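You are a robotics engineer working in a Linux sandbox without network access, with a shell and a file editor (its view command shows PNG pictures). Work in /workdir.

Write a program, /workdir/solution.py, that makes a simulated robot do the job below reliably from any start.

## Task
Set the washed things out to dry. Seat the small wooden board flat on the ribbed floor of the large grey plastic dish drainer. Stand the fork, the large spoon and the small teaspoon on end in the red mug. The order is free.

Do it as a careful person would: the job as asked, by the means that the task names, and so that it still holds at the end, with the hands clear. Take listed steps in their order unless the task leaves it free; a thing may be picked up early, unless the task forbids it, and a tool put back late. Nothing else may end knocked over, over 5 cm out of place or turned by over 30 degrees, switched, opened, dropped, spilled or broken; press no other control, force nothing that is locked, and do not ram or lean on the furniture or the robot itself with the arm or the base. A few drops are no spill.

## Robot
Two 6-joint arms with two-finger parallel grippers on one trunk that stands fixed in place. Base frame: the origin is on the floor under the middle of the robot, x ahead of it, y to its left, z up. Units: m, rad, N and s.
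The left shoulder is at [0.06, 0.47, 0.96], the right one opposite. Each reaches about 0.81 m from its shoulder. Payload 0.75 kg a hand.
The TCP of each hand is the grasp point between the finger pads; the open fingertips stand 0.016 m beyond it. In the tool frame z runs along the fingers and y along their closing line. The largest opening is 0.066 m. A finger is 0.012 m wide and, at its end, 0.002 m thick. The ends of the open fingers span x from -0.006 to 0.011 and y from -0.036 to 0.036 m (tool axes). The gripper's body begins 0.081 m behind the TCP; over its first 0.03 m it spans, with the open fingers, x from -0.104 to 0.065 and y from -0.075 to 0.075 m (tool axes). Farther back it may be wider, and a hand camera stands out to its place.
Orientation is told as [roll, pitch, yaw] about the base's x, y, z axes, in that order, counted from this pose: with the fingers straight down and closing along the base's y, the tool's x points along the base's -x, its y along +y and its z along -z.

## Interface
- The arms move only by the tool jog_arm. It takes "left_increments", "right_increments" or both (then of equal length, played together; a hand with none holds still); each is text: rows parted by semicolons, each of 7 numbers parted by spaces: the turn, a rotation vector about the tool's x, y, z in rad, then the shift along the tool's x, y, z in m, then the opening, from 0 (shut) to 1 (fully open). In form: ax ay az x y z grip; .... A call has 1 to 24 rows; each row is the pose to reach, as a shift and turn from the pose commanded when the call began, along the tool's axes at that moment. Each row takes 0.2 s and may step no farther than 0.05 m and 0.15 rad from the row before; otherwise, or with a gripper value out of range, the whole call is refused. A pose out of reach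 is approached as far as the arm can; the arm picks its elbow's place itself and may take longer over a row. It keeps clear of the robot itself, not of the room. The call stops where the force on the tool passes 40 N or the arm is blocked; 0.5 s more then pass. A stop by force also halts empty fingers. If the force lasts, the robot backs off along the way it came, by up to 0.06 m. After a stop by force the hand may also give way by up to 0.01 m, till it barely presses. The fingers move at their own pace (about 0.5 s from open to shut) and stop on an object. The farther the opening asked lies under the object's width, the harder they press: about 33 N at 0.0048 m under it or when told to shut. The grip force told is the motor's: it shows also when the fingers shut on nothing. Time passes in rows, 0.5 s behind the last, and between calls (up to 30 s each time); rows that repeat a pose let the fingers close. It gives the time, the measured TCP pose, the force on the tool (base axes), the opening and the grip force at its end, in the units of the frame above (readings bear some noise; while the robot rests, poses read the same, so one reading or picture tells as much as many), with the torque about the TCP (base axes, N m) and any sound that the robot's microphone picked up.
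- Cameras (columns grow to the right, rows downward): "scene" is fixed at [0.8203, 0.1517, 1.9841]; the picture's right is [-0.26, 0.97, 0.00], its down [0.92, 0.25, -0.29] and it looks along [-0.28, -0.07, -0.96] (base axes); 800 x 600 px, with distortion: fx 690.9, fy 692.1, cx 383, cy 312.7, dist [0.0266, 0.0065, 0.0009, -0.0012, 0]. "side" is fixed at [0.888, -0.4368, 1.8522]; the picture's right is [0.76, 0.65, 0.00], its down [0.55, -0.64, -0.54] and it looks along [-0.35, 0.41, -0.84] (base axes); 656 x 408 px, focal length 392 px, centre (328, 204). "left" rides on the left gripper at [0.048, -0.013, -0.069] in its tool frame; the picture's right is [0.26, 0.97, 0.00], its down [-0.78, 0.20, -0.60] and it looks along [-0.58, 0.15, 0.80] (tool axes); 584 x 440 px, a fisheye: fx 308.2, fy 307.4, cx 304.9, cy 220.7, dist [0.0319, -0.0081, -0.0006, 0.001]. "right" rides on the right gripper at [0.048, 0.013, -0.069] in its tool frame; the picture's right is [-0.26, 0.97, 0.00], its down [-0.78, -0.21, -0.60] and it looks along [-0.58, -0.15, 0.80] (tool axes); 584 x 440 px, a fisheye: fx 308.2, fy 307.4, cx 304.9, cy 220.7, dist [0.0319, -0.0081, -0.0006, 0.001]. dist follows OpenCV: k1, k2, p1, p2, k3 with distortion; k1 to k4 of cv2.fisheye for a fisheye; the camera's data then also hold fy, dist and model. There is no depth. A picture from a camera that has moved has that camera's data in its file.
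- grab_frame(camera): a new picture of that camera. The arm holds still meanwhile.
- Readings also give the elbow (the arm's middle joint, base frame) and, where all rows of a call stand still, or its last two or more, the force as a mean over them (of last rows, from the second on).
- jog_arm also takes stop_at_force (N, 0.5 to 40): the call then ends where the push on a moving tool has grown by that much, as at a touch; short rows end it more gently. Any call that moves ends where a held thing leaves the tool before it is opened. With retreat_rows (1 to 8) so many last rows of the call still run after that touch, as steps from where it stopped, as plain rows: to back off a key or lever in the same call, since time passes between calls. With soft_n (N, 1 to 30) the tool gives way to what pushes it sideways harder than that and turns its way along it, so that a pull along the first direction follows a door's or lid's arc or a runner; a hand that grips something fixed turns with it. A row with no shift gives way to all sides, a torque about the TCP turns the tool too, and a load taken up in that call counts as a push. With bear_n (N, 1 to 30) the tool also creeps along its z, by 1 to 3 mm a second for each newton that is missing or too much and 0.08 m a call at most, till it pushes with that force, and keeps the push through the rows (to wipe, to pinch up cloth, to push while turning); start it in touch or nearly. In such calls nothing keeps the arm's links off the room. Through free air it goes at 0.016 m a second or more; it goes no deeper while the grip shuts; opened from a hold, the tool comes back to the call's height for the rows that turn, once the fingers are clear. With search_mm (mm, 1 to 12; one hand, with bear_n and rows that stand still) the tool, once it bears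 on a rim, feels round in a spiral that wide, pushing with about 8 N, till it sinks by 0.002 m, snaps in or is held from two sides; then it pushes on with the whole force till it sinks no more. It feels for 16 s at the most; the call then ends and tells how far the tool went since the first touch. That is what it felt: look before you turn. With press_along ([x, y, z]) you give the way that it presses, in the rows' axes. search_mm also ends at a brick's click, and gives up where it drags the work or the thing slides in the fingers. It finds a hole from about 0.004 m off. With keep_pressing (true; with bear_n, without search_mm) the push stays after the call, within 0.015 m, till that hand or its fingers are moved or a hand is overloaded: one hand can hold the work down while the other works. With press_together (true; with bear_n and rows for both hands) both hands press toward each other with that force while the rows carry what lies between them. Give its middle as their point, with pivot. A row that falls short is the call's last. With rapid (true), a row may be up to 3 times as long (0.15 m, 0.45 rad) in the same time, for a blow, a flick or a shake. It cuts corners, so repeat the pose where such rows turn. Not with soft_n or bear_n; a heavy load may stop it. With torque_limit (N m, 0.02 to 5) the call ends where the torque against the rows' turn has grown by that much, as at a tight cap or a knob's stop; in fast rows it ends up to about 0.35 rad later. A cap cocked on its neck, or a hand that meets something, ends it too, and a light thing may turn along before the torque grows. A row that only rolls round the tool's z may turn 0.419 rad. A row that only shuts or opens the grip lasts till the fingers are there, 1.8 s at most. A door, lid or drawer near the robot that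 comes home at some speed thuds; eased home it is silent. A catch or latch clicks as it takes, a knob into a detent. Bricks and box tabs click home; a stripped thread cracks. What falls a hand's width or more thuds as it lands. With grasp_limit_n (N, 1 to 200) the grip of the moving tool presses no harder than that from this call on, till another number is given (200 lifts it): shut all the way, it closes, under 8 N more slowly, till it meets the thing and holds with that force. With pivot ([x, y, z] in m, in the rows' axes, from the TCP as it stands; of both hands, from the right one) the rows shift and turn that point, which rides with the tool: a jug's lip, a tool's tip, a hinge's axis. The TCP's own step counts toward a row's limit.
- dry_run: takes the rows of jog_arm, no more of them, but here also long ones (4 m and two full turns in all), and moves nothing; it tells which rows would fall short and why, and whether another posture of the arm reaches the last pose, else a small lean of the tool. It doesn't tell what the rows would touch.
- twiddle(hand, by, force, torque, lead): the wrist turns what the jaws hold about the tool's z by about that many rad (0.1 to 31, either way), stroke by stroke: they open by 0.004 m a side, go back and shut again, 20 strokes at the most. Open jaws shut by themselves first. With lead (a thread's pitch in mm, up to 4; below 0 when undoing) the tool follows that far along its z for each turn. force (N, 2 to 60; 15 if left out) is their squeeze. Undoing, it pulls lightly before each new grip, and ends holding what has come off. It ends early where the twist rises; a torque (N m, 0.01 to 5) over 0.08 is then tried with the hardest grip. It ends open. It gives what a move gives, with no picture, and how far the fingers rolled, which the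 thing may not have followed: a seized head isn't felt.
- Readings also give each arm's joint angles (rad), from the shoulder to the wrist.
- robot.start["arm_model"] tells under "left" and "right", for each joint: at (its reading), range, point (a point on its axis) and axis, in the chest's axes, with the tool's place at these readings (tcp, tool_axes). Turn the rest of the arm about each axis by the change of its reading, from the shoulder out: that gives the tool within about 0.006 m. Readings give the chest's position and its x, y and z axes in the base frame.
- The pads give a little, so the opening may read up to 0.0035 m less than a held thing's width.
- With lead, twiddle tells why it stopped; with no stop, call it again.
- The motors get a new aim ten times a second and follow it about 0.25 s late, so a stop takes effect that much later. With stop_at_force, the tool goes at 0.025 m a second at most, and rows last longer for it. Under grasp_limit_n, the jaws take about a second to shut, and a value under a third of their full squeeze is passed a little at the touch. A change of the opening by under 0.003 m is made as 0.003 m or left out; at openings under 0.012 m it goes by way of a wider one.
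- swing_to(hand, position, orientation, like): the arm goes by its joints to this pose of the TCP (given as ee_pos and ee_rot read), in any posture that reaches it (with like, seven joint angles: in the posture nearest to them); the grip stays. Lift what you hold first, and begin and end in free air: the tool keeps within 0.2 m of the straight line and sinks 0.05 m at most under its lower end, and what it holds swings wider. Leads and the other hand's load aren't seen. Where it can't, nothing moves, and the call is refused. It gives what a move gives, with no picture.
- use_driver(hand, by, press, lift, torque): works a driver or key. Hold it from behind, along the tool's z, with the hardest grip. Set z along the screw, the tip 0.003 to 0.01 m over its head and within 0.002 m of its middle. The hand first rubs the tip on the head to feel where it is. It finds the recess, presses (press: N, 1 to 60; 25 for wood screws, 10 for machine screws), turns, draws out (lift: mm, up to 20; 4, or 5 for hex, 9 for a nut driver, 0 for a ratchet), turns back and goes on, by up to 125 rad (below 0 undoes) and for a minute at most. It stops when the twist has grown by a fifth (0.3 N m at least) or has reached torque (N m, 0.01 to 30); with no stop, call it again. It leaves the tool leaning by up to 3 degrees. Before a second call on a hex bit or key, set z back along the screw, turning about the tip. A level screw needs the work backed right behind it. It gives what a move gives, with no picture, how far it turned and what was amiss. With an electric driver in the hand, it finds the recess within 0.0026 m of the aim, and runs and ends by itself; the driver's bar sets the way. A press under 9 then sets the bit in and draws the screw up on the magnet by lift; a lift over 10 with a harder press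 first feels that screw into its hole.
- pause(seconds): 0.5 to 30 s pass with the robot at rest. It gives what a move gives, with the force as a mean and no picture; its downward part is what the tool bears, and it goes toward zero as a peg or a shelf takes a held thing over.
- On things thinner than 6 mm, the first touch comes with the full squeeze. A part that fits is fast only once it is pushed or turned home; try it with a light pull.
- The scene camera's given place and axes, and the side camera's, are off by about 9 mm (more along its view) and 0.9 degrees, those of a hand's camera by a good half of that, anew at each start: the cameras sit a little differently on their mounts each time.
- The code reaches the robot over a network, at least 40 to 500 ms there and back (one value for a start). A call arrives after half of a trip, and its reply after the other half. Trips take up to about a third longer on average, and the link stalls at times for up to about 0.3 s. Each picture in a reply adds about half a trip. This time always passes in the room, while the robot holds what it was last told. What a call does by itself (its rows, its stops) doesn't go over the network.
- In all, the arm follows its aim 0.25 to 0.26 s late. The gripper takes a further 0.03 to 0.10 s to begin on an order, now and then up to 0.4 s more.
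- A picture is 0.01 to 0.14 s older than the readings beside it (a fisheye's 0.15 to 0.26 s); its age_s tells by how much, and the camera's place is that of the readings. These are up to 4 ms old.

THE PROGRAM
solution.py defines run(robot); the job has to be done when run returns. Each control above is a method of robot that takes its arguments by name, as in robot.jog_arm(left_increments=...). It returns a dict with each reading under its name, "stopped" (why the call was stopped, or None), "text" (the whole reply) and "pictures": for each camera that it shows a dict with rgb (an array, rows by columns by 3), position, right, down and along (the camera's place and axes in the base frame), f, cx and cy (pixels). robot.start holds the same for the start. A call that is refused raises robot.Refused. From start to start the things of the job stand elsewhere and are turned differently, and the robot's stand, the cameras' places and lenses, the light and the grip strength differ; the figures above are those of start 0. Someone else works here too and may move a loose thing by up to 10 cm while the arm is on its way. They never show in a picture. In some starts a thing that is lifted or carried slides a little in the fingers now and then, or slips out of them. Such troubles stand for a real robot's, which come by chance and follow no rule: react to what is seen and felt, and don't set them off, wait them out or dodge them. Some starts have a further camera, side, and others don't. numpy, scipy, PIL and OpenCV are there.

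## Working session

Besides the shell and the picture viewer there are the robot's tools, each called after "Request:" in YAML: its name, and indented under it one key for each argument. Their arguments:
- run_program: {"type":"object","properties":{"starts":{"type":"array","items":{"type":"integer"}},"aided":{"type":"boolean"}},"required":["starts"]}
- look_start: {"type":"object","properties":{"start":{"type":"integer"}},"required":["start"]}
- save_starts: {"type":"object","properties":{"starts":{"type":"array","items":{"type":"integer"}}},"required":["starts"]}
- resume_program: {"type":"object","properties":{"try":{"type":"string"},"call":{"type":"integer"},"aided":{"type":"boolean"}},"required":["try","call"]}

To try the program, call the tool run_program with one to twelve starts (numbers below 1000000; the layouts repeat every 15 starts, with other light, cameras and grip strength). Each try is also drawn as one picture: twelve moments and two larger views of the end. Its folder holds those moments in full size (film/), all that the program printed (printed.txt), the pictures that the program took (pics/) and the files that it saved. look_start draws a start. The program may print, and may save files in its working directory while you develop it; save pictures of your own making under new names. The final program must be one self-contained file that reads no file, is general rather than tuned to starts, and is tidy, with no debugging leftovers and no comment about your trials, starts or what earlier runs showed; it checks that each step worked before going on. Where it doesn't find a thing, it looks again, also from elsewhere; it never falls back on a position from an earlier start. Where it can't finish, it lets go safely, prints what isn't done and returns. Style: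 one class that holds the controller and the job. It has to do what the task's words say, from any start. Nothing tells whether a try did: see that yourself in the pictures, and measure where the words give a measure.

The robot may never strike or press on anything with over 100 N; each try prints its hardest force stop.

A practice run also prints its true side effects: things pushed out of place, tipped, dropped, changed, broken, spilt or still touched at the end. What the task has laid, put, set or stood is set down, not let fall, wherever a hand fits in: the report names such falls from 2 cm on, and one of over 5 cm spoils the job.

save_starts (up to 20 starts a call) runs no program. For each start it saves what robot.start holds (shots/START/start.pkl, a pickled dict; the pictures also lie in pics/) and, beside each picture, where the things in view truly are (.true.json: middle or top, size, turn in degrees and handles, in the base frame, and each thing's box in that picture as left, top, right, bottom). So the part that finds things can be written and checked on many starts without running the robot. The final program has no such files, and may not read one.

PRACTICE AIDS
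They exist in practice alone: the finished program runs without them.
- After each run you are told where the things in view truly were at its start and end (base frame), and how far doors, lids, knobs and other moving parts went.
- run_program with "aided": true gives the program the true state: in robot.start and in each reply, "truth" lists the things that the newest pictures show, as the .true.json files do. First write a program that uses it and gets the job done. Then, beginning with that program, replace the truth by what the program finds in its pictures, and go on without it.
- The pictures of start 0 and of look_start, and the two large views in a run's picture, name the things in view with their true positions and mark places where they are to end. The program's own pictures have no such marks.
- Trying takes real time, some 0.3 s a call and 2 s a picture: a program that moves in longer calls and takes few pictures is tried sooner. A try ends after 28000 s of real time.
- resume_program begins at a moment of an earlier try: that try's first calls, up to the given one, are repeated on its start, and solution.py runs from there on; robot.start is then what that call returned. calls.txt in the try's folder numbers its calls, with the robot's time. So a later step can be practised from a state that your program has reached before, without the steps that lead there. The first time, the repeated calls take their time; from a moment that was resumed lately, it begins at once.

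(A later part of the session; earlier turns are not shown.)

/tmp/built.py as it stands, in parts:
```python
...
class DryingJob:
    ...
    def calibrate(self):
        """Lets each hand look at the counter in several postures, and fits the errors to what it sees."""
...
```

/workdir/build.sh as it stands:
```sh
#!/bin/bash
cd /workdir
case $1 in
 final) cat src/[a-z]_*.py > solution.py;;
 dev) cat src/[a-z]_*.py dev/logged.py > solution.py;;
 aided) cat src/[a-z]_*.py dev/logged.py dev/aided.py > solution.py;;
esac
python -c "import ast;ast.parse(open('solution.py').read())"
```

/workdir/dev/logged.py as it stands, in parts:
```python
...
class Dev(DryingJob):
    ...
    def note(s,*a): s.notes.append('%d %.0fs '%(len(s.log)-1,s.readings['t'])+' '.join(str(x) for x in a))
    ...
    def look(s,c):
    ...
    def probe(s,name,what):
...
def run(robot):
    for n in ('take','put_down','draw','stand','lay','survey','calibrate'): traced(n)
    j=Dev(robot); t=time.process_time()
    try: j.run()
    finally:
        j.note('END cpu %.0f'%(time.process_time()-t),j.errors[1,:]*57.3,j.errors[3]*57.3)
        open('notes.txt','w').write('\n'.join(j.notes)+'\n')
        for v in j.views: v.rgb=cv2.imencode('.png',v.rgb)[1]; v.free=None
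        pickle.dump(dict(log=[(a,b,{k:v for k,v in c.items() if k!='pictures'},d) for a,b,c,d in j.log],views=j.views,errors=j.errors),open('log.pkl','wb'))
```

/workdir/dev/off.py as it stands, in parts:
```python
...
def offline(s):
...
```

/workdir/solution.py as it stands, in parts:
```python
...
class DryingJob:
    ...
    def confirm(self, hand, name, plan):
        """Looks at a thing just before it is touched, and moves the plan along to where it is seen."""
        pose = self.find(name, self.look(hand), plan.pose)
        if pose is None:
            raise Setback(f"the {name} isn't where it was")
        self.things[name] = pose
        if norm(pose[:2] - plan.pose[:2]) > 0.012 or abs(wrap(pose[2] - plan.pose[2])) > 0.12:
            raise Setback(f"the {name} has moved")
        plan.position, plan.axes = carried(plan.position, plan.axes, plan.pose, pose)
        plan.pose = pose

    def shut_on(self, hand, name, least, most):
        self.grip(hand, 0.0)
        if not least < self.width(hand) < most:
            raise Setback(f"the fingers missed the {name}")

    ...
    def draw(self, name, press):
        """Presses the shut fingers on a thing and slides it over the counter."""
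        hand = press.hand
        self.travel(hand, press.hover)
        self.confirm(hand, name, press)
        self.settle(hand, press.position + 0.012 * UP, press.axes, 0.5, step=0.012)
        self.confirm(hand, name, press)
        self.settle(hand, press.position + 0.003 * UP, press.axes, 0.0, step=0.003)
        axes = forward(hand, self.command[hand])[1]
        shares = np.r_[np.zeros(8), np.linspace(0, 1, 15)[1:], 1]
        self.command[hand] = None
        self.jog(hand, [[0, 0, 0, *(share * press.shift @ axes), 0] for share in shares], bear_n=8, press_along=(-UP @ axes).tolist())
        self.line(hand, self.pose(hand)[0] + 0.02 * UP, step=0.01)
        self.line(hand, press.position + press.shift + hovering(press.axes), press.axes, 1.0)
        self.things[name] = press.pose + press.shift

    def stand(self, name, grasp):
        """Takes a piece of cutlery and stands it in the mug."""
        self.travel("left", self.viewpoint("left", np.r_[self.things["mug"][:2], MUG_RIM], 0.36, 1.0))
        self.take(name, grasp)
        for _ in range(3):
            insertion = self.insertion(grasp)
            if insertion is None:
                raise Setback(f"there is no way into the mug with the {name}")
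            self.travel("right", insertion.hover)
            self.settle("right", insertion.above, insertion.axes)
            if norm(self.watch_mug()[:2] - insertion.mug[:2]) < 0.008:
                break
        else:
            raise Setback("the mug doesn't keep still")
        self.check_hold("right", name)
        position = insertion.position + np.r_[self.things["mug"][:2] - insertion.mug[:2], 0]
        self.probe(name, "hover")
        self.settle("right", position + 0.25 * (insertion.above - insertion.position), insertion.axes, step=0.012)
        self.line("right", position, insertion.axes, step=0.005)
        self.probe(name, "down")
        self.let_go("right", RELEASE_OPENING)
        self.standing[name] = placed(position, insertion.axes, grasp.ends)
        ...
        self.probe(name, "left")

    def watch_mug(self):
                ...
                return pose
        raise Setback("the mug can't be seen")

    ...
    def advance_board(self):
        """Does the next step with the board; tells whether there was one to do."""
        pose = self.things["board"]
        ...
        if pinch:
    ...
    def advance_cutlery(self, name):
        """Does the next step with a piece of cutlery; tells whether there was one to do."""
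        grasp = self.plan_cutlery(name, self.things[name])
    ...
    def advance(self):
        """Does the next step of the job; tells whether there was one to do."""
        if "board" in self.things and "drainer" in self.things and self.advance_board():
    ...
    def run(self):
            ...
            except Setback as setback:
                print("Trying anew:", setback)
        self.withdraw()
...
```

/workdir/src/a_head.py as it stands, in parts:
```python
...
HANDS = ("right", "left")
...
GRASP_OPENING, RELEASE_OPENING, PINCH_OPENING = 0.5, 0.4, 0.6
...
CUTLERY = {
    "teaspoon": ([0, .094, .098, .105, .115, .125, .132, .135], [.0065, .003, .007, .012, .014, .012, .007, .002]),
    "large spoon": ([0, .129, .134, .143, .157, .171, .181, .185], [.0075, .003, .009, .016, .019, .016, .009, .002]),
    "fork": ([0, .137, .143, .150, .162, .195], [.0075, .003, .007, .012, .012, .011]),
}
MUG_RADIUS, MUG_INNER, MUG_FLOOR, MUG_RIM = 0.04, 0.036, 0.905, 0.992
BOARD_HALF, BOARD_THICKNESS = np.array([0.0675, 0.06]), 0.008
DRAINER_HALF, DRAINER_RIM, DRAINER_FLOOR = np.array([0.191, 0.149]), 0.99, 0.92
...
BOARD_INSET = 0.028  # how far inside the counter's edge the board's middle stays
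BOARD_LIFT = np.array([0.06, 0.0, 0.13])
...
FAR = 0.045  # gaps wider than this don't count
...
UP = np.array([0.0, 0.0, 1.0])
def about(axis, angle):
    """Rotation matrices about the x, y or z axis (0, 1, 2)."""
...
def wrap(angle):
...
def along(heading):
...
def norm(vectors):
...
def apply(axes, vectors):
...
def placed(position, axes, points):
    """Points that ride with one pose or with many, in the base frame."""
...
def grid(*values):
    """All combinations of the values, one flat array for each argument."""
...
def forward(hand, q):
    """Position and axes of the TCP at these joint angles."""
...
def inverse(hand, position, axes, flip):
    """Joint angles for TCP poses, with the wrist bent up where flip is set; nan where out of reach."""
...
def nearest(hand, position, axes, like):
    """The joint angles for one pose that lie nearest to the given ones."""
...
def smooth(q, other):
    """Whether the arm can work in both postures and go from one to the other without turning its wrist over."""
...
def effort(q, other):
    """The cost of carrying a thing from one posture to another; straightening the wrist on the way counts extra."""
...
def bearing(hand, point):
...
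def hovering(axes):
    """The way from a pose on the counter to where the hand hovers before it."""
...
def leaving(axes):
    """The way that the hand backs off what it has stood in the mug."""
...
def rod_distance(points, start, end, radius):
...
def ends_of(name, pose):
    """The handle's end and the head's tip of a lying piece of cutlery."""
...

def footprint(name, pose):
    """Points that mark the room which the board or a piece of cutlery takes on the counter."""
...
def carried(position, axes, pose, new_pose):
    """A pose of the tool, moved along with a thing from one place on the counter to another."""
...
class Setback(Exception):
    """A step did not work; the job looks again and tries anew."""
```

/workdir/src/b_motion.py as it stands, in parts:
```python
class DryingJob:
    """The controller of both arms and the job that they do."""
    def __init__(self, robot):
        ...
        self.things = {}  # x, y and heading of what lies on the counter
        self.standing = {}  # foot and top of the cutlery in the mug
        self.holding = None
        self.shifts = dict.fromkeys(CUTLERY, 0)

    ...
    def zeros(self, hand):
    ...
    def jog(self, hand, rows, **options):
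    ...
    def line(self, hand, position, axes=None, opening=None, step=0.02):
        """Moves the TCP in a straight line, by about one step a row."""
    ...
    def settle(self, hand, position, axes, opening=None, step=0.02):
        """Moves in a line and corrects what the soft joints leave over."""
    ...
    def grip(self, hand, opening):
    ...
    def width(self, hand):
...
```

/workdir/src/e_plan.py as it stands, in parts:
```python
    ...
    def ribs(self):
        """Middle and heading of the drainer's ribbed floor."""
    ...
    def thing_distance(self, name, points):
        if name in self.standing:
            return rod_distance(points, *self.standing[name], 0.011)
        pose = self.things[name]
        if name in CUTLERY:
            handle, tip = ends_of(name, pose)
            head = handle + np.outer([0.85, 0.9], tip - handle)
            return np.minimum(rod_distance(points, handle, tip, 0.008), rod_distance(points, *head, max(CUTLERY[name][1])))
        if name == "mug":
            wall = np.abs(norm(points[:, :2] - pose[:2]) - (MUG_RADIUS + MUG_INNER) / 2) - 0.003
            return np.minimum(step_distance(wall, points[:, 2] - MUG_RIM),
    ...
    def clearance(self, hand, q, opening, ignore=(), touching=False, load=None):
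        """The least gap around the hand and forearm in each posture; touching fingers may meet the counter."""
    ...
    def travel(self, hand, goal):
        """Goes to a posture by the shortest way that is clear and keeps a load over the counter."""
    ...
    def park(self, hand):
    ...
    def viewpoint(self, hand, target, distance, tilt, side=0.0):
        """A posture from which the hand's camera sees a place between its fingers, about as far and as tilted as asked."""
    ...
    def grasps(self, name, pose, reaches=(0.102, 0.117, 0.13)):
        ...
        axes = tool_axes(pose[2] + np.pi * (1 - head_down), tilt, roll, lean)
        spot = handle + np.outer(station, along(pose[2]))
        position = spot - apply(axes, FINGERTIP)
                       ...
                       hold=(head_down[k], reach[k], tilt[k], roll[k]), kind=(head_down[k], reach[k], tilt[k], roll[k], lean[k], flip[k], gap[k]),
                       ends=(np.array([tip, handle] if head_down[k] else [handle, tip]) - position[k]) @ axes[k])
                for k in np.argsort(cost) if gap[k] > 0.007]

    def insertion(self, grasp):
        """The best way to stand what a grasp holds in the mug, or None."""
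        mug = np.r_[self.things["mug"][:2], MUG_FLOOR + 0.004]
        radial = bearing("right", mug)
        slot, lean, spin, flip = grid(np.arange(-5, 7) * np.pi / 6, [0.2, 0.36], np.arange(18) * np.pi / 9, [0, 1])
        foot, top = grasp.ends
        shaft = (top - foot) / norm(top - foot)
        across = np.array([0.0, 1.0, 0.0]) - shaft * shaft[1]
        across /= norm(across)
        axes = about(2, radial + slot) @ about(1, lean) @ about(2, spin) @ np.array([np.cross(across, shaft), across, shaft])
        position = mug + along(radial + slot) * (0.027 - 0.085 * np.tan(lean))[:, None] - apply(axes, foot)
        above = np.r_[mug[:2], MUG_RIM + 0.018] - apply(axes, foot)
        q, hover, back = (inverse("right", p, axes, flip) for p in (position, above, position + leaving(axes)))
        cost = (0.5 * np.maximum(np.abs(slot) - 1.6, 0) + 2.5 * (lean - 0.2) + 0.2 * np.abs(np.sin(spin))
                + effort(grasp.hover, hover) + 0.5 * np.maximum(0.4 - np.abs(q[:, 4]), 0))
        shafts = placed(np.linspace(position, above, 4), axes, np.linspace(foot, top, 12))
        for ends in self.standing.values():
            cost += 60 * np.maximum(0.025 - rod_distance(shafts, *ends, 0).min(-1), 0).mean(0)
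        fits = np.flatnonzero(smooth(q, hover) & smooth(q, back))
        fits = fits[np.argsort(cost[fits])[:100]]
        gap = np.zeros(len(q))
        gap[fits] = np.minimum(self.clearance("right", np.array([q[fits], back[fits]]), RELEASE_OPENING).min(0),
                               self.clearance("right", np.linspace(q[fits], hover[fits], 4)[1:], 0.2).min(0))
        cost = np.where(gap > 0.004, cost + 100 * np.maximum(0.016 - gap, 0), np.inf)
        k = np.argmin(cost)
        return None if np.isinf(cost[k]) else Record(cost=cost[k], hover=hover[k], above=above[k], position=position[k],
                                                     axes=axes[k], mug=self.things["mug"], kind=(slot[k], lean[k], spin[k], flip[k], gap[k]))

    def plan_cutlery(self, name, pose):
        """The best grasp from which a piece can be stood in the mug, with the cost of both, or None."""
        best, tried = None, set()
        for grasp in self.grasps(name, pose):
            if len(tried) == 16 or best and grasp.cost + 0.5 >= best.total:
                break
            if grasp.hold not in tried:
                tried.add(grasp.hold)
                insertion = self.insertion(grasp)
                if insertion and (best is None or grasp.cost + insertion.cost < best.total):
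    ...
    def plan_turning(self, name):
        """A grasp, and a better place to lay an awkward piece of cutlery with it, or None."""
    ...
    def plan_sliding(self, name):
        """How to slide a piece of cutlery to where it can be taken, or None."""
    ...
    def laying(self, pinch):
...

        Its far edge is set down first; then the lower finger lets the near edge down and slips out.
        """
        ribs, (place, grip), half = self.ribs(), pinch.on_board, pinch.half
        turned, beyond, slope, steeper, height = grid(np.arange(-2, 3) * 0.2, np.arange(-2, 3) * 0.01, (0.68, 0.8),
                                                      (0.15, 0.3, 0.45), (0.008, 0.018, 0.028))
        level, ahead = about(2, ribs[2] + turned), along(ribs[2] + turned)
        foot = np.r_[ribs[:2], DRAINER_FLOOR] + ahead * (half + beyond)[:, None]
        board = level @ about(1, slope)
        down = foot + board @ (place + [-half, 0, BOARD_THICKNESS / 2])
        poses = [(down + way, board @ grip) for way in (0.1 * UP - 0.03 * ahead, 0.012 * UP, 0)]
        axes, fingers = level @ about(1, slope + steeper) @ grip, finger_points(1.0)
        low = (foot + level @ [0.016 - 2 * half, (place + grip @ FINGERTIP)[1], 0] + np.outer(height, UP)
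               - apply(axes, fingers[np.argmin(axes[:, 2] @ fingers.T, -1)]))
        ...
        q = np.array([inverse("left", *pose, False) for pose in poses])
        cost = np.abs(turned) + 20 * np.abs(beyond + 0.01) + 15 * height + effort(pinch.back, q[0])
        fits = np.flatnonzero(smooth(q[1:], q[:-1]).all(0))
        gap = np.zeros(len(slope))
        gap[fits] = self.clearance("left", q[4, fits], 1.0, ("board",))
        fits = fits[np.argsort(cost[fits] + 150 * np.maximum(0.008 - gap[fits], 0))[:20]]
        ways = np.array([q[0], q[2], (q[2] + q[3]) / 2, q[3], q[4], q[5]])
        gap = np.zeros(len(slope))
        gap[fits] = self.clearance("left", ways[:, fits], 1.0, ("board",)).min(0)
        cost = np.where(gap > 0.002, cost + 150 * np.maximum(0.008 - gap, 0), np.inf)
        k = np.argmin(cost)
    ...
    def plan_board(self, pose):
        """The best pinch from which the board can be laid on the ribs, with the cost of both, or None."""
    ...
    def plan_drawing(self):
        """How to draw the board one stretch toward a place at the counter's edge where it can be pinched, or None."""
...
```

View /workdir/pics/a.png

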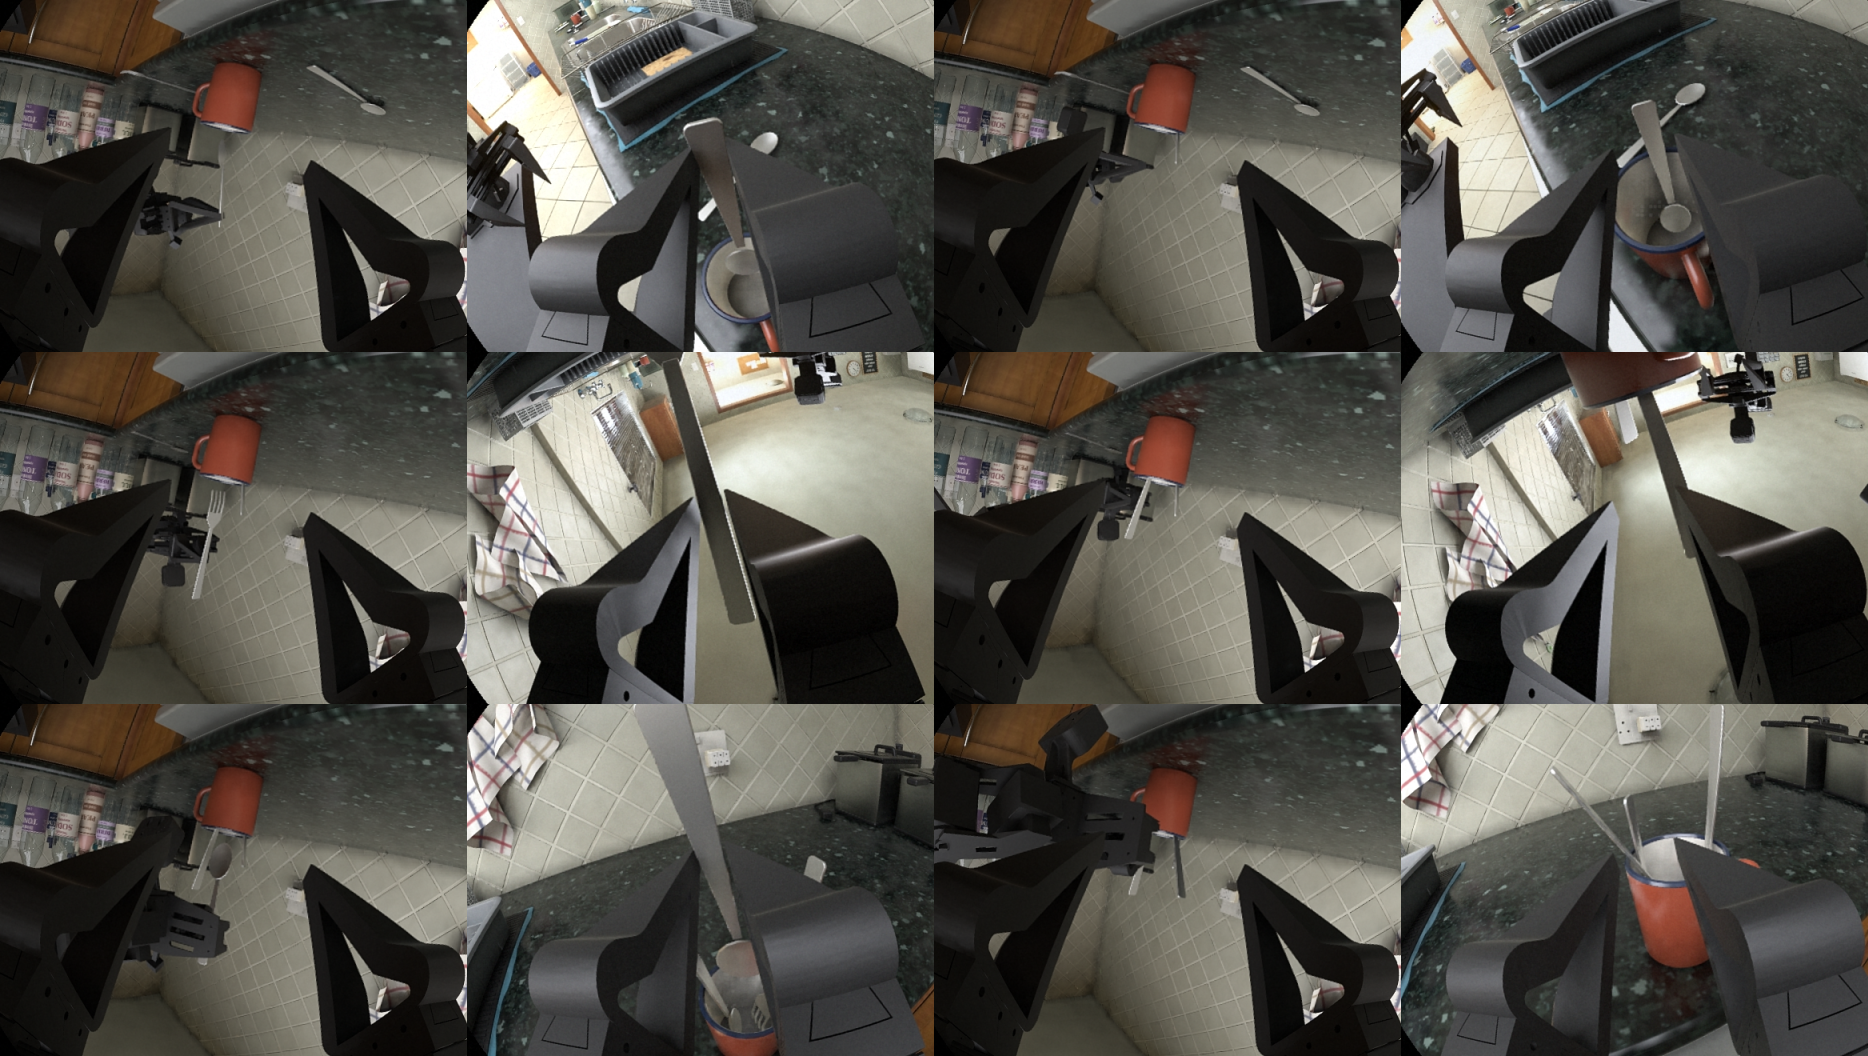

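```bash
cd /workdir; python - <<'E'
s=open('src/a_head.py').read()
s=s.replace('''def footprint(name, pose):''','''def skeleton(name, pose):
    """Three rods that stand for a lying piece of cutlery: its shaft and both edges of its head."""
    (stations, widths), (handle, tip) = CUTLERY[name], ends_of(name, pose)
    head, aside = np.array([handle + (stations[1] + 0.004) * along(pose[2]), tip]), max(widths) * along(pose[2] + np.pi / 2)
    return np.array([[handle, tip], head + aside, head - aside])


def rod_points(rods):
    return np.concatenate([np.linspace(start, end, int(norm(end - start) / 0.014) + 2) for start, end in rods])


def footprint(name, pose):''')
open('src/a_head.py','w').write(s)

s=open('src/e_plan.py').read()
a=s.index('        if name in self.standing:\n            return rod_distance'); b=s.index('        if name == "mug":\n            wall')
s=s[:a]+'''        if name in CUTLERY:
            rods = self.standing[name] if name in self.standing else skeleton(name, self.things[name])
            return np.min([rod_distance(points, *rod, radius) for rod, radius in zip(rods, (0.009, 0.004, 0.004))], 0)
        pose = self.things[name]
'''+s[b:]
s=s.replace('''                       ends=(np.array([tip, handle] if head_down[k] else [handle, tip]) - position[k]) @ axes[k])''',
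'''                       rods=(rods[:, ::1 - 2 * head_down[k]] - position[k]) @ axes[k])''')
s=s.replace('''        handle, tip = ends_of(name, pose)
        head_down, reach''','''        rods = skeleton(name, pose)
        head_down, reach''').replace("spot = handle + np.outer(station, along(pose[2]))","spot = rods[0, 0] + np.outer(station, along(pose[2]))")
a=s.index('    def insertion(self, grasp):'); b=s.index('    def plan_cutlery')
s=s[:a]+'''    def insertion(self, grasp):
        """The best way to stand what a grasp holds in the mug, or None.

        The pieces are stacked like cards: the first ones lean away from the hand and leave the near side free.
        """
        mug, (foot, top), points = np.r_[self.things["mug"][:2], MUG_FLOOR], grasp.rods[0], rod_points(grasp.rods)
        side, lean, offset, flip = grid(np.arange(-6, 7) * 0.2, [0.12, 0.24, 0.36, -0.12, -0.24], np.arange(-4, 5) * 0.005, [0, 1])
        heading, shaft = bearing("right", mug) + side, (top - foot) / norm(top - foot)
        face = (UP - shaft * shaft[2]) / norm(shaft[:2])
        axes = about(2, heading) @ about(1, lean) @ np.array([face, np.cross(shaft, face), shaft])
        base = mug + along(heading) * offset[:, None]
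        position = base + 0.004 * UP - apply(axes, foot)
        above = position + (MUG_RIM - MUG_FLOOR + 0.014) * UP - along(heading) * 0.005 * np.sign(lean)[:, None]
        q, hover, back = (inverse("right", p, axes, flip) for p in (position, above, position + leaving(axes)))
        resting = np.arctan2(np.sign(lean) * (MUG_INNER - 0.003) - offset, MUG_RIM - MUG_FLOOR)
        to_come = len(CUTLERY) - 1 - len(self.standing)
        cost = (0.25 * np.abs(side) + np.abs(resting) + to_come * (10 * (0.02 - offset) + 0.4 * (lean < 0))
                + effort(grasp.hover, hover) + 0.5 * np.maximum(0.4 - np.abs(q[:, 4]), 0))
        fits = np.flatnonzero(smooth(q, hover) & smooth(q, back) & (np.abs(lean) < np.abs(resting)))
        way = placed(np.linspace(position[fits], above[fits], 6), axes[fits], points)
        wall = np.where(way[..., 2] < MUG_RIM + 0.004, MUG_INNER - norm(way[..., :2] - mug[:2]), FAR).min((0, 2))
        others = np.min([np.full(len(fits), FAR)] + [self.thing_distance(name, way).min((0, 2)) for name in self.standing], 0)
        cost[fits] += 100 * np.maximum(0.009 - wall, 0) + 50 * np.maximum(0.008 - others, 0)
        fits = fits[np.argsort(cost[fits])[:80]]
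        gap = np.zeros(len(q))
        gap[fits] = np.minimum(self.clearance("right", np.array([q[fits], back[fits]]), RELEASE_OPENING).min(0),
                               self.clearance("right", np.linspace(q[fits], hover[fits], 4)[1:], 0.2).min(0))
        cost = np.where(gap > 0.004, cost + 100 * np.maximum(0.016 - gap, 0), np.inf)
        k = np.argmin(cost)
        if np.isinf(cost[k]):
            return None
        tipping = about(2, heading[k]) @ about(1, resting[k] - lean[k]) @ about(2, -heading[k])
        return Record(cost=cost[k], hover=hover[k], above=above[k], position=position[k], axes=axes[k], mug=self.things["mug"],
                      heading=heading[k], resting=placed(base[k], tipping @ axes[k], grasp.rods - foot),
                      kind=(side[k], lean[k], offset[k], flip[k], gap[k], cost[k]))

'''+s[b:]
s=s.replace('''        foot = np.r_[ribs[:2], DRAINER_FLOOR] + ahead * (half + beyond)[:, None]
        board = level @ about(1, slope)
        down = foot + board @ (place + [-half, 0, BOARD_THICKNESS / 2])
''','''        middle = np.r_[ribs[:2], DRAINER_FLOOR] + ahead * beyond[:, None]
        board = level @ about(1, slope)
        down = middle + np.outer(half * np.sin(slope) + 0.002, UP) + board @ place
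''').replace("low = (foot + level @ [0.016 - 2 * half,","low = (middle + level @ [0.016 - half,").replace("20 * np.abs(beyond + 0.01)","20 * np.abs(beyond)").replace("np.arange(-2, 3) * 0.01, (0.68, 0.8)","np.arange(4) * 0.01, (0.68, 0.8)")
s=s.replace('''        ways = np.array([q[0], q[2], (q[2] + q[3]) / 2, q[3], q[4], q[5]])
        gap = np.zeros(len(slope))
        gap[fits] = self.clearance("left", ways[:, fits], 1.0, ("board",)).min(0)
''','''        gap = np.zeros(len(slope))
        gap[fits] = np.minimum(self.clearance("left", q[:3, fits], RELEASE_OPENING, ("board",)).min(0),
                               self.clearance("left", np.r_[[(q[2] + q[3]) / 2], q[3:]][:, fits], 1.0, ("board",)).min(0))
''').replace("Its far edge is set down first; then the lower finger lets the near edge down and slips out.","Its far edge is set down first and glides on while the lower finger lets the near edge down and slips out.")
open('src/e_plan.py','w').write(s)

s=open('src/b_motion.py').read()
s=s.replace('''        self.standing = {}  # foot and top of the cutlery in the mug
        self.holding = None
''','''        self.standing = {}  # the skeletons of the cutlery in the mug
        self.holding = None
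        self.way_out = dict.fromkeys(HANDS)  # a pose in free air, for a hand that is in a tight place
''')
open('src/b_motion.py','w').write(s)
E
cat > src/f_job.py <<'E'

    # ---- Steps --------------------------------------------------------------------------------------------

    def confirm(self, camera, name, plan):
        """Looks at a thing just before it is touched, and moves the plan along to where it is seen."""
        pose = self.find(name, self.look(camera), plan.pose)
        if pose is None:
            raise Setback(f"the {name} isn't where it was")
        self.things[name] = pose
        if norm(pose[:2] - plan.pose[:2]) > 0.012 or abs(wrap(pose[2] - plan.pose[2])) > 0.12:
            raise Setback(f"the {name} has moved")
        plan.position, plan.axes = carried(plan.position, plan.axes, plan.pose, pose)
        plan.pose = pose

    def shut_on(self, hand, name, plan, points):
        self.grip(hand, 0.0)
        if not 0.003 < self.width(hand) < 0.02:
            raise Setback(f"the fingers missed the {name}")
        self.load[hand], self.holding = points, Record(name=name, hand=hand, plan=plan, tries=0)
        del self.things[name]

    def check_hold(self):
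        if self.width(self.holding.hand) < 0.003:
            raise Setback(f"the {self.holding.name} slipped out")

    def let_go(self, hand, opening):
        self.load[hand] = self.holding = None
        self.grip(hand, opening)

    def back_out(self, hand):
        way_out, self.way_out[hand] = self.way_out[hand], None
        for position, axes in way_out or ():
            self.line(hand, position, axes, step=0.01)

    def take(self, name, grasp):
        """Picks a piece of cutlery up from the counter."""
        self.travel("right", grasp.hover)
        self.confirm("right", name, grasp)
        self.way_out["right"] = [(grasp.position + hovering(grasp.axes), grasp.axes)]
        self.settle("right", grasp.position + 0.01 * UP, grasp.axes, GRASP_OPENING, step=0.012)
        self.confirm("right", name, grasp)
        self.line("right", grasp.position - 0.004 * UP, grasp.axes, step=0.004)
        self.shut_on("right", name, grasp, rod_points(grasp.rods))
        self.back_out("right")
        self.check_hold()

    def put_down(self, place):
        """Lays the held piece of cutlery on the counter."""
        self.travel("right", place.hover)
        self.way_out["right"] = [(place.position + hovering(place.axes), place.axes)]
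        self.settle("right", place.position + 0.008 * UP, place.axes, step=0.012)
        self.line("right", place.position, place.axes, step=0.004)
        self.let_go("right", GRASP_OPENING)
        self.back_out("right")

    def draw(self, name, press):
        """Presses the shut fingers on a thing and slides it over the counter."""
        hand = press.hand
        self.travel(hand, press.hover)
        self.confirm(hand, name, press)
        self.way_out[hand] = [(press.position + hovering(press.axes), press.axes)]
        self.settle(hand, press.position + 0.012 * UP, press.axes, 0.5, step=0.012)
        self.confirm(hand, name, press)
        self.settle(hand, press.position + 0.003 * UP, press.axes, 0.0, step=0.003)
        axes = forward(hand, self.command[hand])[1]
        shares = np.r_[np.zeros(8), np.linspace(0, 1, 15)[1:], 1]
        self.command[hand] = None
        self.jog(hand, [[0, 0, 0, *(share * press.shift @ axes), 0] for share in shares], bear_n=8, press_along=(-UP @ axes).tolist())
        self.things[name] = press.pose + press.shift
        self.way_out[hand] = [(self.pose(hand)[0] + 0.02 * UP, None), (press.position + press.shift + hovering(press.axes), press.axes)]
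        self.back_out(hand)

    def watch_mug(self):
        for camera in ("left", "scene"):
            pose = self.find("mug", self.look(camera), self.things["mug"])
            if pose is not None:
                self.move_mug(pose)
                return pose
        raise Setback("the mug can't be seen")

    def move_mug(self, pose):
        for name in self.standing:
            self.standing[name] = self.standing[name] + np.r_[pose[:2] - self.things["mug"][:2], 0]
        self.things["mug"] = pose

    def lower(self, position, axes, heading):
        """Lowers the held piece to the mug's floor by steps, and dodges what it comes down on."""
        for dodge in (0.0, -0.007, 0.007, -0.013):
            goal = position + dodge * along(heading)
            height = self.pose("right")[0][2] - goal[2]
            if dodge:
                height += 0.008
                self.line("right", self.pose("right")[0] + 0.008 * UP, axes, step=0.004)
                self.line("right", goal + height * UP, axes, step=0.004)
            for aim in np.linspace(height, 0, int(height / 0.016) + 2)[1:]:
                self.line("right", goal + aim * UP, axes, step=0.006)
                height = self.pose("right")[0][2] - goal[2]
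                if height > aim + 0.006:
                    break
            self.probe(self.holding.name, "lowered")
            if height < 0.015:
                return
        if height > 0.06:
            raise Setback(f"the {self.holding.name} doesn't go into the mug")

    def stand(self):
        """Stands the held piece of cutlery in the mug."""
        name, grasp = self.holding.name, self.holding.plan
        for _ in range(3):
            insertion = self.insertion(grasp)
            if insertion is None:
                raise Setback(f"there is no way into the mug with the {name}")
            self.note("  insertion", np.array(insertion.kind))
            self.travel("right", insertion.hover)
            self.settle("right", insertion.above, insertion.axes)
            if norm(self.watch_mug()[:2] - insertion.mug[:2]) < 0.008:
                break
        else:
            raise Setback("the mug doesn't keep still")
        self.check_hold()
        shift, axes = np.r_[self.things["mug"][:2] - insertion.mug[:2], 0], insertion.axes
        self.probe(name, "hover")
        self.way_out["right"] = [(insertion.above + shift, axes)]
        self.lower(insertion.position + shift, axes, insertion.heading)
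        self.way_out["right"] = [(self.pose("right")[0] + leaving(axes), axes)]
        self.standing[name] = insertion.resting + shift
        self.let_go("right", RELEASE_OPENING)
        self.back_out("right")
        self.probe(name, "left")

    def pinch(self, pinch):
        """Takes the board by its faces where it juts out."""
        self.grip("left", PINCH_OPENING)
        self.travel("left", pinch.back)
        self.settle("left", pinch.position - 0.045 * pinch.axes[:, 2], pinch.axes)
        self.confirm("scene", "board", pinch)
        self.way_out["left"] = [(pinch.position - 0.05 * pinch.axes[:, 2], pinch.axes)]
        self.settle("left", pinch.position + 0.001 * UP, pinch.axes, step=0.008)
        self.confirm("scene", "board", pinch)
        self.shut_on("left", "board", pinch, (footprint("board", pinch.pose)[::4] - pinch.position) @ pinch.axes)
        self.way_out["left"] = [(pinch.position + way, pinch.axes) for way in (0.035 * UP, BOARD_LIFT)]
        self.back_out("left")
        self.check_hold()

    def lay(self):
        """Lays the held board on the drainer's ribs."""
        laying = self.laying(self.holding.plan)
        if laying is None:
            raise Setback("there is no way into the drainer")
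        self.note("  laying", np.array(laying.kind))
        entry, near, down, low, back, out = laying.poses
        self.travel("left", laying.entry)
        self.probe("board", "entry")
        self.way_out["left"] = [entry]
        self.settle("left", *near, step=0.012)
        self.line("left", *down, step=0.004)
        self.probe("board", "down")
        self.way_out["left"] = [out]
        self.let_go("left", RELEASE_OPENING)
        self.line("left", *low, 1.0, step=0.006)
        self.probe("board", "low")
        self.line("left", *back, step=0.003)
        self.back_out("left")
        self.probe("board", "out")

    def give_back(self):
        """Returns the held thing to where it was taken."""
        plan = self.holding.plan
        if self.holding.hand == "right":
            return self.put_down(plan)
        self.travel("left", nearest("left", plan.position + BOARD_LIFT, plan.axes, plan.back))
        for height in (0.035, 0.0):
            self.settle("left", plan.position + height * UP, plan.axes, step=0.01)
        self.way_out["left"] = [(plan.position - 0.05 * plan.axes[:, 2], plan.axes)]
        self.let_go("left", PINCH_OPENING)
        self.back_out("left")

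    # ---- The job ------------------------------------------------------------------------------------------

    def advance_board(self):
        """Does the next step with the board; tells whether there was one to do."""
        pose = self.things["board"]
        pinch = self.plan_board(pose) if pose[0] < self.edge + 0.07 else None
        if pinch is None or pinch.cost > 1.0 and pose[0] > self.edge + BOARD_INSET + 0.008:
            press = self.plan_drawing()
            if press:
                self.draw("board", press)
                return True
        if pinch:
            self.pinch(pinch)
        return pinch is not None

    def advance_cutlery(self, name):
        """Does the next step with a piece of cutlery; tells whether there was one to do."""
        grasp = self.plan_cutlery(name, self.things[name])
        cost = grasp.total if grasp else np.inf
        if cost > 2.2 and self.shifts[name] < 3 or grasp is None:
            turning = self.plan_turning(name)
            if turning and turning.cost < cost - 0.4:
                self.shifts[name] += 1
                self.take(name, turning.grasp)
                self.put_down(turning)
                return True
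            sliding = self.plan_sliding(name) if cost > 3.2 else None
            if sliding and sliding.cost < cost - 0.4:
                self.shifts[name] += 1
                self.draw(name, sliding)
                return True
        if grasp:
            self.travel("left", self.viewpoint("left", np.r_[self.things["mug"][:2], MUG_RIM], 0.3, 0.8))
            self.take(name, grasp)
        return grasp is not None

    def advance(self):
        """Does the next step of the job; tells whether there was one to do."""
        if "board" in self.things and "drainer" in self.things and self.advance_board():
            return True
        if "mug" not in self.things:
            return False
        lying = sorted(self.things.keys() & CUTLERY.keys(), key=lambda name: norm(self.things[name][:2] - self.things["mug"][:2]))
        return any(self.advance_cutlery(name) for name in lying)

    def deliver(self):
        self.holding.tries += 1
        if self.holding.tries > 3:
            self.give_back()
        elif self.holding.name == "board":
            self.lay()
        else:
            self.stand()

    def recover(self):
        """Gets the hands out of tight places, and notes whether a held thing is gone."""
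        if self.holding and self.width(self.holding.hand) < 0.003:
            self.load[self.holding.hand] = self.holding = None
        for hand in HANDS:
            if self.load[hand] is None and self.opening[hand] < RELEASE_OPENING:
                self.grip(hand, RELEASE_OPENING)
            self.back_out(hand)

    def withdraw(self):
        for hand in HANDS:
            self.park(hand)
            if self.opening[hand] < 1:
                self.grip(hand, 1.0)

    def run(self):
        self.withdraw()
        self.calibrate()
        for _ in range(36):
            try:
                self.recover()
                if self.holding:
                    self.deliver()
                    continue
                self.withdraw()
                self.survey()
                if not self.advance():
                    break
            except Setback as setback:
                print("Trying anew:", setback)
        self.withdraw()


def run(robot):
    DryingJob(robot).run()
E
sed -i "s/for n in ('take','put_down','draw','stand','lay','survey','calibrate')/for n in ('take','put_down','draw','stand','pinch','lay','survey','calibrate','give_back')/" dev/logged.py
sed -i "s/^PICS=.*/PICS={'hover':('right','scene'),'left':('left','right','scene'),'entry':('scene','left'),'out':('left','scene')}/" dev/aided.py
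cat > t_.py <<'E'
import tools_m
from off import *
f=lambda k: tuple(round(float(x),3) for x in k)
for s in range(15):
    j=offline(s); pose=j.things['board']; t=time.time()
    P=j.plan_board(np.array([j.edge+BOARD_INSET,pose[1],pose[2]])); print(s,f(P.lay.kind)); del j.things['board']
    for n in sorted(CUTLERY,key=lambda n:norm(j.things[n][:2]-j.things['mug'][:2])):
        g=j.plan_cutlery(n,j.things[n]); tag=''
        if g is None or g.total>2.2:
            tu=j.plan_turning(n); tag='was %s'%(g and round(g.total,2))
            if tu and (g is None or tu.cost<g.total-.4): g=j.plan_cutlery(n,tu.place); tag+=' turned'
        if g is None: print('   ',n,'NONE'); continue
        print('   ',n[:5],f(g.kind),f(g.ins.kind),round(g.total,2),tag); del j.things[n]; j.standing[n]=g.ins.resting
E
python t_.py
```

```text
0 (0.0, 0.01, 0.8, 0.3, 0.008, 0.005)
    large (1.0, 0.13, 0.6, 0.0, 0.0, 0.0, 0.012) (0.2, 0.12, 0.015, 0.0, 0.042, 0.782) 1.92 
    teasp (1.0, 0.117, 0.1, 0.0, 0.0, 0.0, 0.026) (0.2, 0.12, 0.0, 0.0, 0.016, 1.009) 1.32 
    fork (1.0, 0.117, 0.1, 3.142, 0.0, 0.0, 0.03) (0.6, -0.12, -0.015, 0.0, 0.017, 0.899) 1.22 
1 (0.0, 0.01, 0.8, 0.3, 0.008, 0.005)
    large (1.0, 0.117, 0.6, 0.0, 0.0, 1.0, 0.017) (-0.2, 0.12, 0.015, 1.0, 0.029, 0.777) 1.19 
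    teasp (1.0, 0.117, -0.1, 0.0, 0.0, 0.0, 0.028) (-1.2, 0.12, -0.015, 0.0, 0.01, 2.091) 2.1 
    fork (1.0, 0.117, 0.3, 0.0, 0.0, 0.0, 0.03) (0.6, -0.12, -0.015, 0.0, 0.024, 0.974) 1.06 
2 (0.0, 0.01, 0.8, 0.3, 0.028, 0.009)
    teasp (1.0, 0.117, 0.2, 0.0, 0.0, 0.0, 0.03) (-0.4, 0.12, 0.015, 0.0, 0.021, 0.796) 0.84 was None turned
    large spoon NONE
    fork (1.0, 0.117, 0.1, 0.0, 0.0, 0.0, 0.03) (0.2, 0.12, -0.01, 0.0, 0.018, 1.28) 1.29 
3 (0.0, 0.0, 0.8, 0.3, 0.028, 0.009)
    large (1.0, 0.117, 0.2, 0.0, 0.0, 0.0, 0.03) (0.4, 0.12, 0.015, 0.0, 0.021, 0.93) 0.97 was 3.77 turned
    teasp (1.0, 0.117, 0.0, 0.0, 0.0, 0.0, 0.019) (0.2, -0.12, -0.015, 0.0, 0.018, 1.475) 1.47 
    fork (1.0, 0.117, 0.3, 0.0, 0.0, 0.0, 0.03) (-1.0, -0.12, -0.015, 0.0, 0.016, 1.282) 1.37 
4 (0.0, 0.0, 0.8, 0.3, 0.028, 0.01)
    teasp (1.0, 0.117, 0.2, 0.0, 0.0, 0.0, 0.03) (0.4, 0.12, 0.015, 0.0, 0.021, 0.669) 0.71 
    large (0.0, 0.117, 0.4, 0.0, 0.0, 0.0, 0.029) (0.4, 0.12, 0.0, 0.0, 0.017, 1.104) 1.86 
    fork (1.0, 0.117, 0.0, 0.0, 0.0, 0.0, 0.03) (0.8, 0.12, -0.02, 0.0, 0.016, 1.052) 1.05 
5 (-0.4, 0.01, 0.8, 0.15, 0.028, 0.008)
    teasp (1.0, 0.117, 0.2, 0.0, 0.0, 0.0, 0.03) (-0.4, 0.12, 0.015, 0.0, 0.021, 0.922) 0.96 
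    large (0.0, 0.117, 0.2, 0.0, 0.0, 0.0, 0.016) (-0.4, 0.12, 0.0, 0.0, 0.018, 1.246) 2.06 
    fork (0.0, 0.117, 0.4, 0.0, 0.0, 0.0, 0.03) (-0.2, -0.12, -0.015, 0.0, 0.026, 0.851) 1.61 
6 (0.0, 0.0, 0.8, 0.3, 0.028, 0.01)
    teasp (1.0, 0.117, 0.3, 0.0, 0.0, 0.0, 0.024) (0.4, 0.12, 0.015, 0.0, 0.027, 0.676) 0.77 
    large (1.0, 0.117, 0.2, 0.0, 0.0, 0.0, 0.03) (0.4, 0.12, 0.0, 0.0, 0.018, 1.115) 1.15 
    fork (1.0, 0.117, 0.2, 0.0, 0.0, 0.0, 0.03) (0.2, -0.12, -0.015, 0.0, 0.017, 0.995) 1.04 
7 (0.0, 0.0, 0.8, 0.3, 0.028, 0.01)
    large (1.0, 0.117, 0.5, 0.0, 0.0, 0.0, 0.03) (0.2, 0.12, 0.015, 0.0, 0.029, 0.836) 1.09 
    teasp (1.0, 0.117, 0.1, 0.0, 0.0, 0.0, 0.03) (-0.2, 0.12, -0.005, 0.0, 0.016, 1.074) 1.08 was None turned
    fork (1.0, 0.117, 0.1, 0.0, 0.0, 0.0, 0.03) (-0.6, -0.12, -0.015, 0.0, 0.021, 1.085) 1.09 
8 (0.0, 0.0, 0.8, 0.3, 0.028, 0.01)
    teasp (1.0, 0.117, 0.2, 0.0, 0.0, 0.0, 0.03) (-0.4, 0.12, 0.015, 0.0, 0.021, 0.722) 0.76 was 3.66 turned
    large (1.0, 0.117, 0.5, 0.0, 0.0, 1.0, 0.03) (-0.2, 0.12, -0.005, 1.0, 0.019, 1.034) 1.28 
    fork (1.0, 0.117, 0.2, 0.0, 0.0, 0.0, 0.03) (-0.2, -0.12, -0.015, 0.0, 0.017, 0.884) 0.92 
9 (0.0, 0.01, 0.8, 0.3, 0.028, 0.011)
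    teasp (1.0, 0.117, 0.2, 0.0, 0.0, 0.0, 0.03) (-0.4, 0.12, 0.015, 0.0, 0.021, 0.761) 1.1 
    large (1.0, 0.117, 0.5, 0.0, 0.0, 1.0, 0.03) (-0.2, 0.12, -0.005, 1.0, 0.019, 1.001) 1.25 
    fork (1.0, 0.117, 0.2, 0.0, 0.0, 0.0, 0.03) (-0.4, -0.12, -0.015, 0.0, 0.017, 0.928) 0.97 
10 (-0.2, 0.01, 0.8, 0.3, 0.028, 0.008)
    large (1.0, 0.117, 0.2, 0.0, 0.0, 0.0, 0.027) (0.4, 0.12, 0.015, 0.0, 0.021, 0.931) 0.97 
    teasp (1.0, 0.117, 0.2, 0.0, 0.0, 0.0, 0.03) (0.4, 0.12, 0.0, 0.0, 0.018, 1.0) 1.04 was 3.69 turned
    fork (1.0, 0.117, 0.2, 0.0, 0.0, 0.0, 0.03) (0.8, -0.12, -0.015, 0.0, 0.017, 0.801) 0.84 
11 (0.0, 0.01, 0.8, 0.3, 0.028, 0.009)
    large (1.0, 0.117, 0.8, 0.0, 0.0, 1.0, 0.022) (0.4, 0.12, 0.015, 1.0, 0.031, 0.845) 1.49 
    teasp (1.0, 0.117, 0.1, 0.0, 0.0, 0.0, 0.03) (0.4, 0.12, 0.0, 0.0, 0.016, 0.973) 0.98 
    fork (1.0, 0.117, 0.0, 0.0, 0.0, 0.0, 0.03) (-0.2, -0.12, -0.015, 0.0, 0.018, 1.063) 1.06 
12 (0.0, 0.01, 0.8, 0.3, 0.028, 0.009)
    large (1.0, 0.117, 0.4, 0.0, 0.0, 0.0, 0.03) (0.4, 0.12, 0.015, 0.0, 0.028, 0.893) 1.05 
    teasp (1.0, 0.117, 0.1, 0.0, 0.0, 0.0, 0.03) (0.4, 0.12, 0.0, 0.0, 0.016, 1.012) 1.32 
    fork (1.0, 0.117, 0.1, 0.0, 0.0, 0.0, 0.03) (0.4, 0.24, -0.02, 0.0, 0.021, 1.029) 1.04 
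13 (0.0, 0.01, 0.8, 0.3, 0.028, 0.009)
    large (1.0, 0.117, 0.5, 0.0, 0.0, 1.0, 0.03) (-0.2, 0.12, 0.015, 1.0, 0.029, 0.86) 1.11 
    teasp (1.0, 0.117, 0.1, 0.0, 0.0, 0.0, 0.03) (-0.2, 0.12, 0.0, 0.0, 0.016, 1.044) 1.05 was 3.26 turned
    fork (1.0, 0.117, -0.2, 3.142, 0.0, 0.0, 0.03) (0.4, -0.12, -0.02, 0.0, 0.018, 1.074) 1.43 
14 (0.0, 0.02, 0.68, 0.15, 0.028, 0.003)
    teasp (1.0, 0.117, 0.4, 0.0, 0.0, 1.0, 0.014) (-0.2, 0.12, 0.015, 1.0, 0.028, 0.609) 1.06 
    large (0.0, 0.117, 0.7, 0.0, 0.0, 1.0, 0.03) (-0.2, -0.12, -0.005, 1.0, 0.028, 1.364) 2.45 was 2.45
    fork (1.0, 0.117, 0.2, 0.0, 0.0, 0.0, 0.03) (1.0, -0.12, -0.02, 0.0, 0.014, 1.507) 1.55 
```

```bash
cd /workdir; ./build.sh aided
```

```text
(no output)
```

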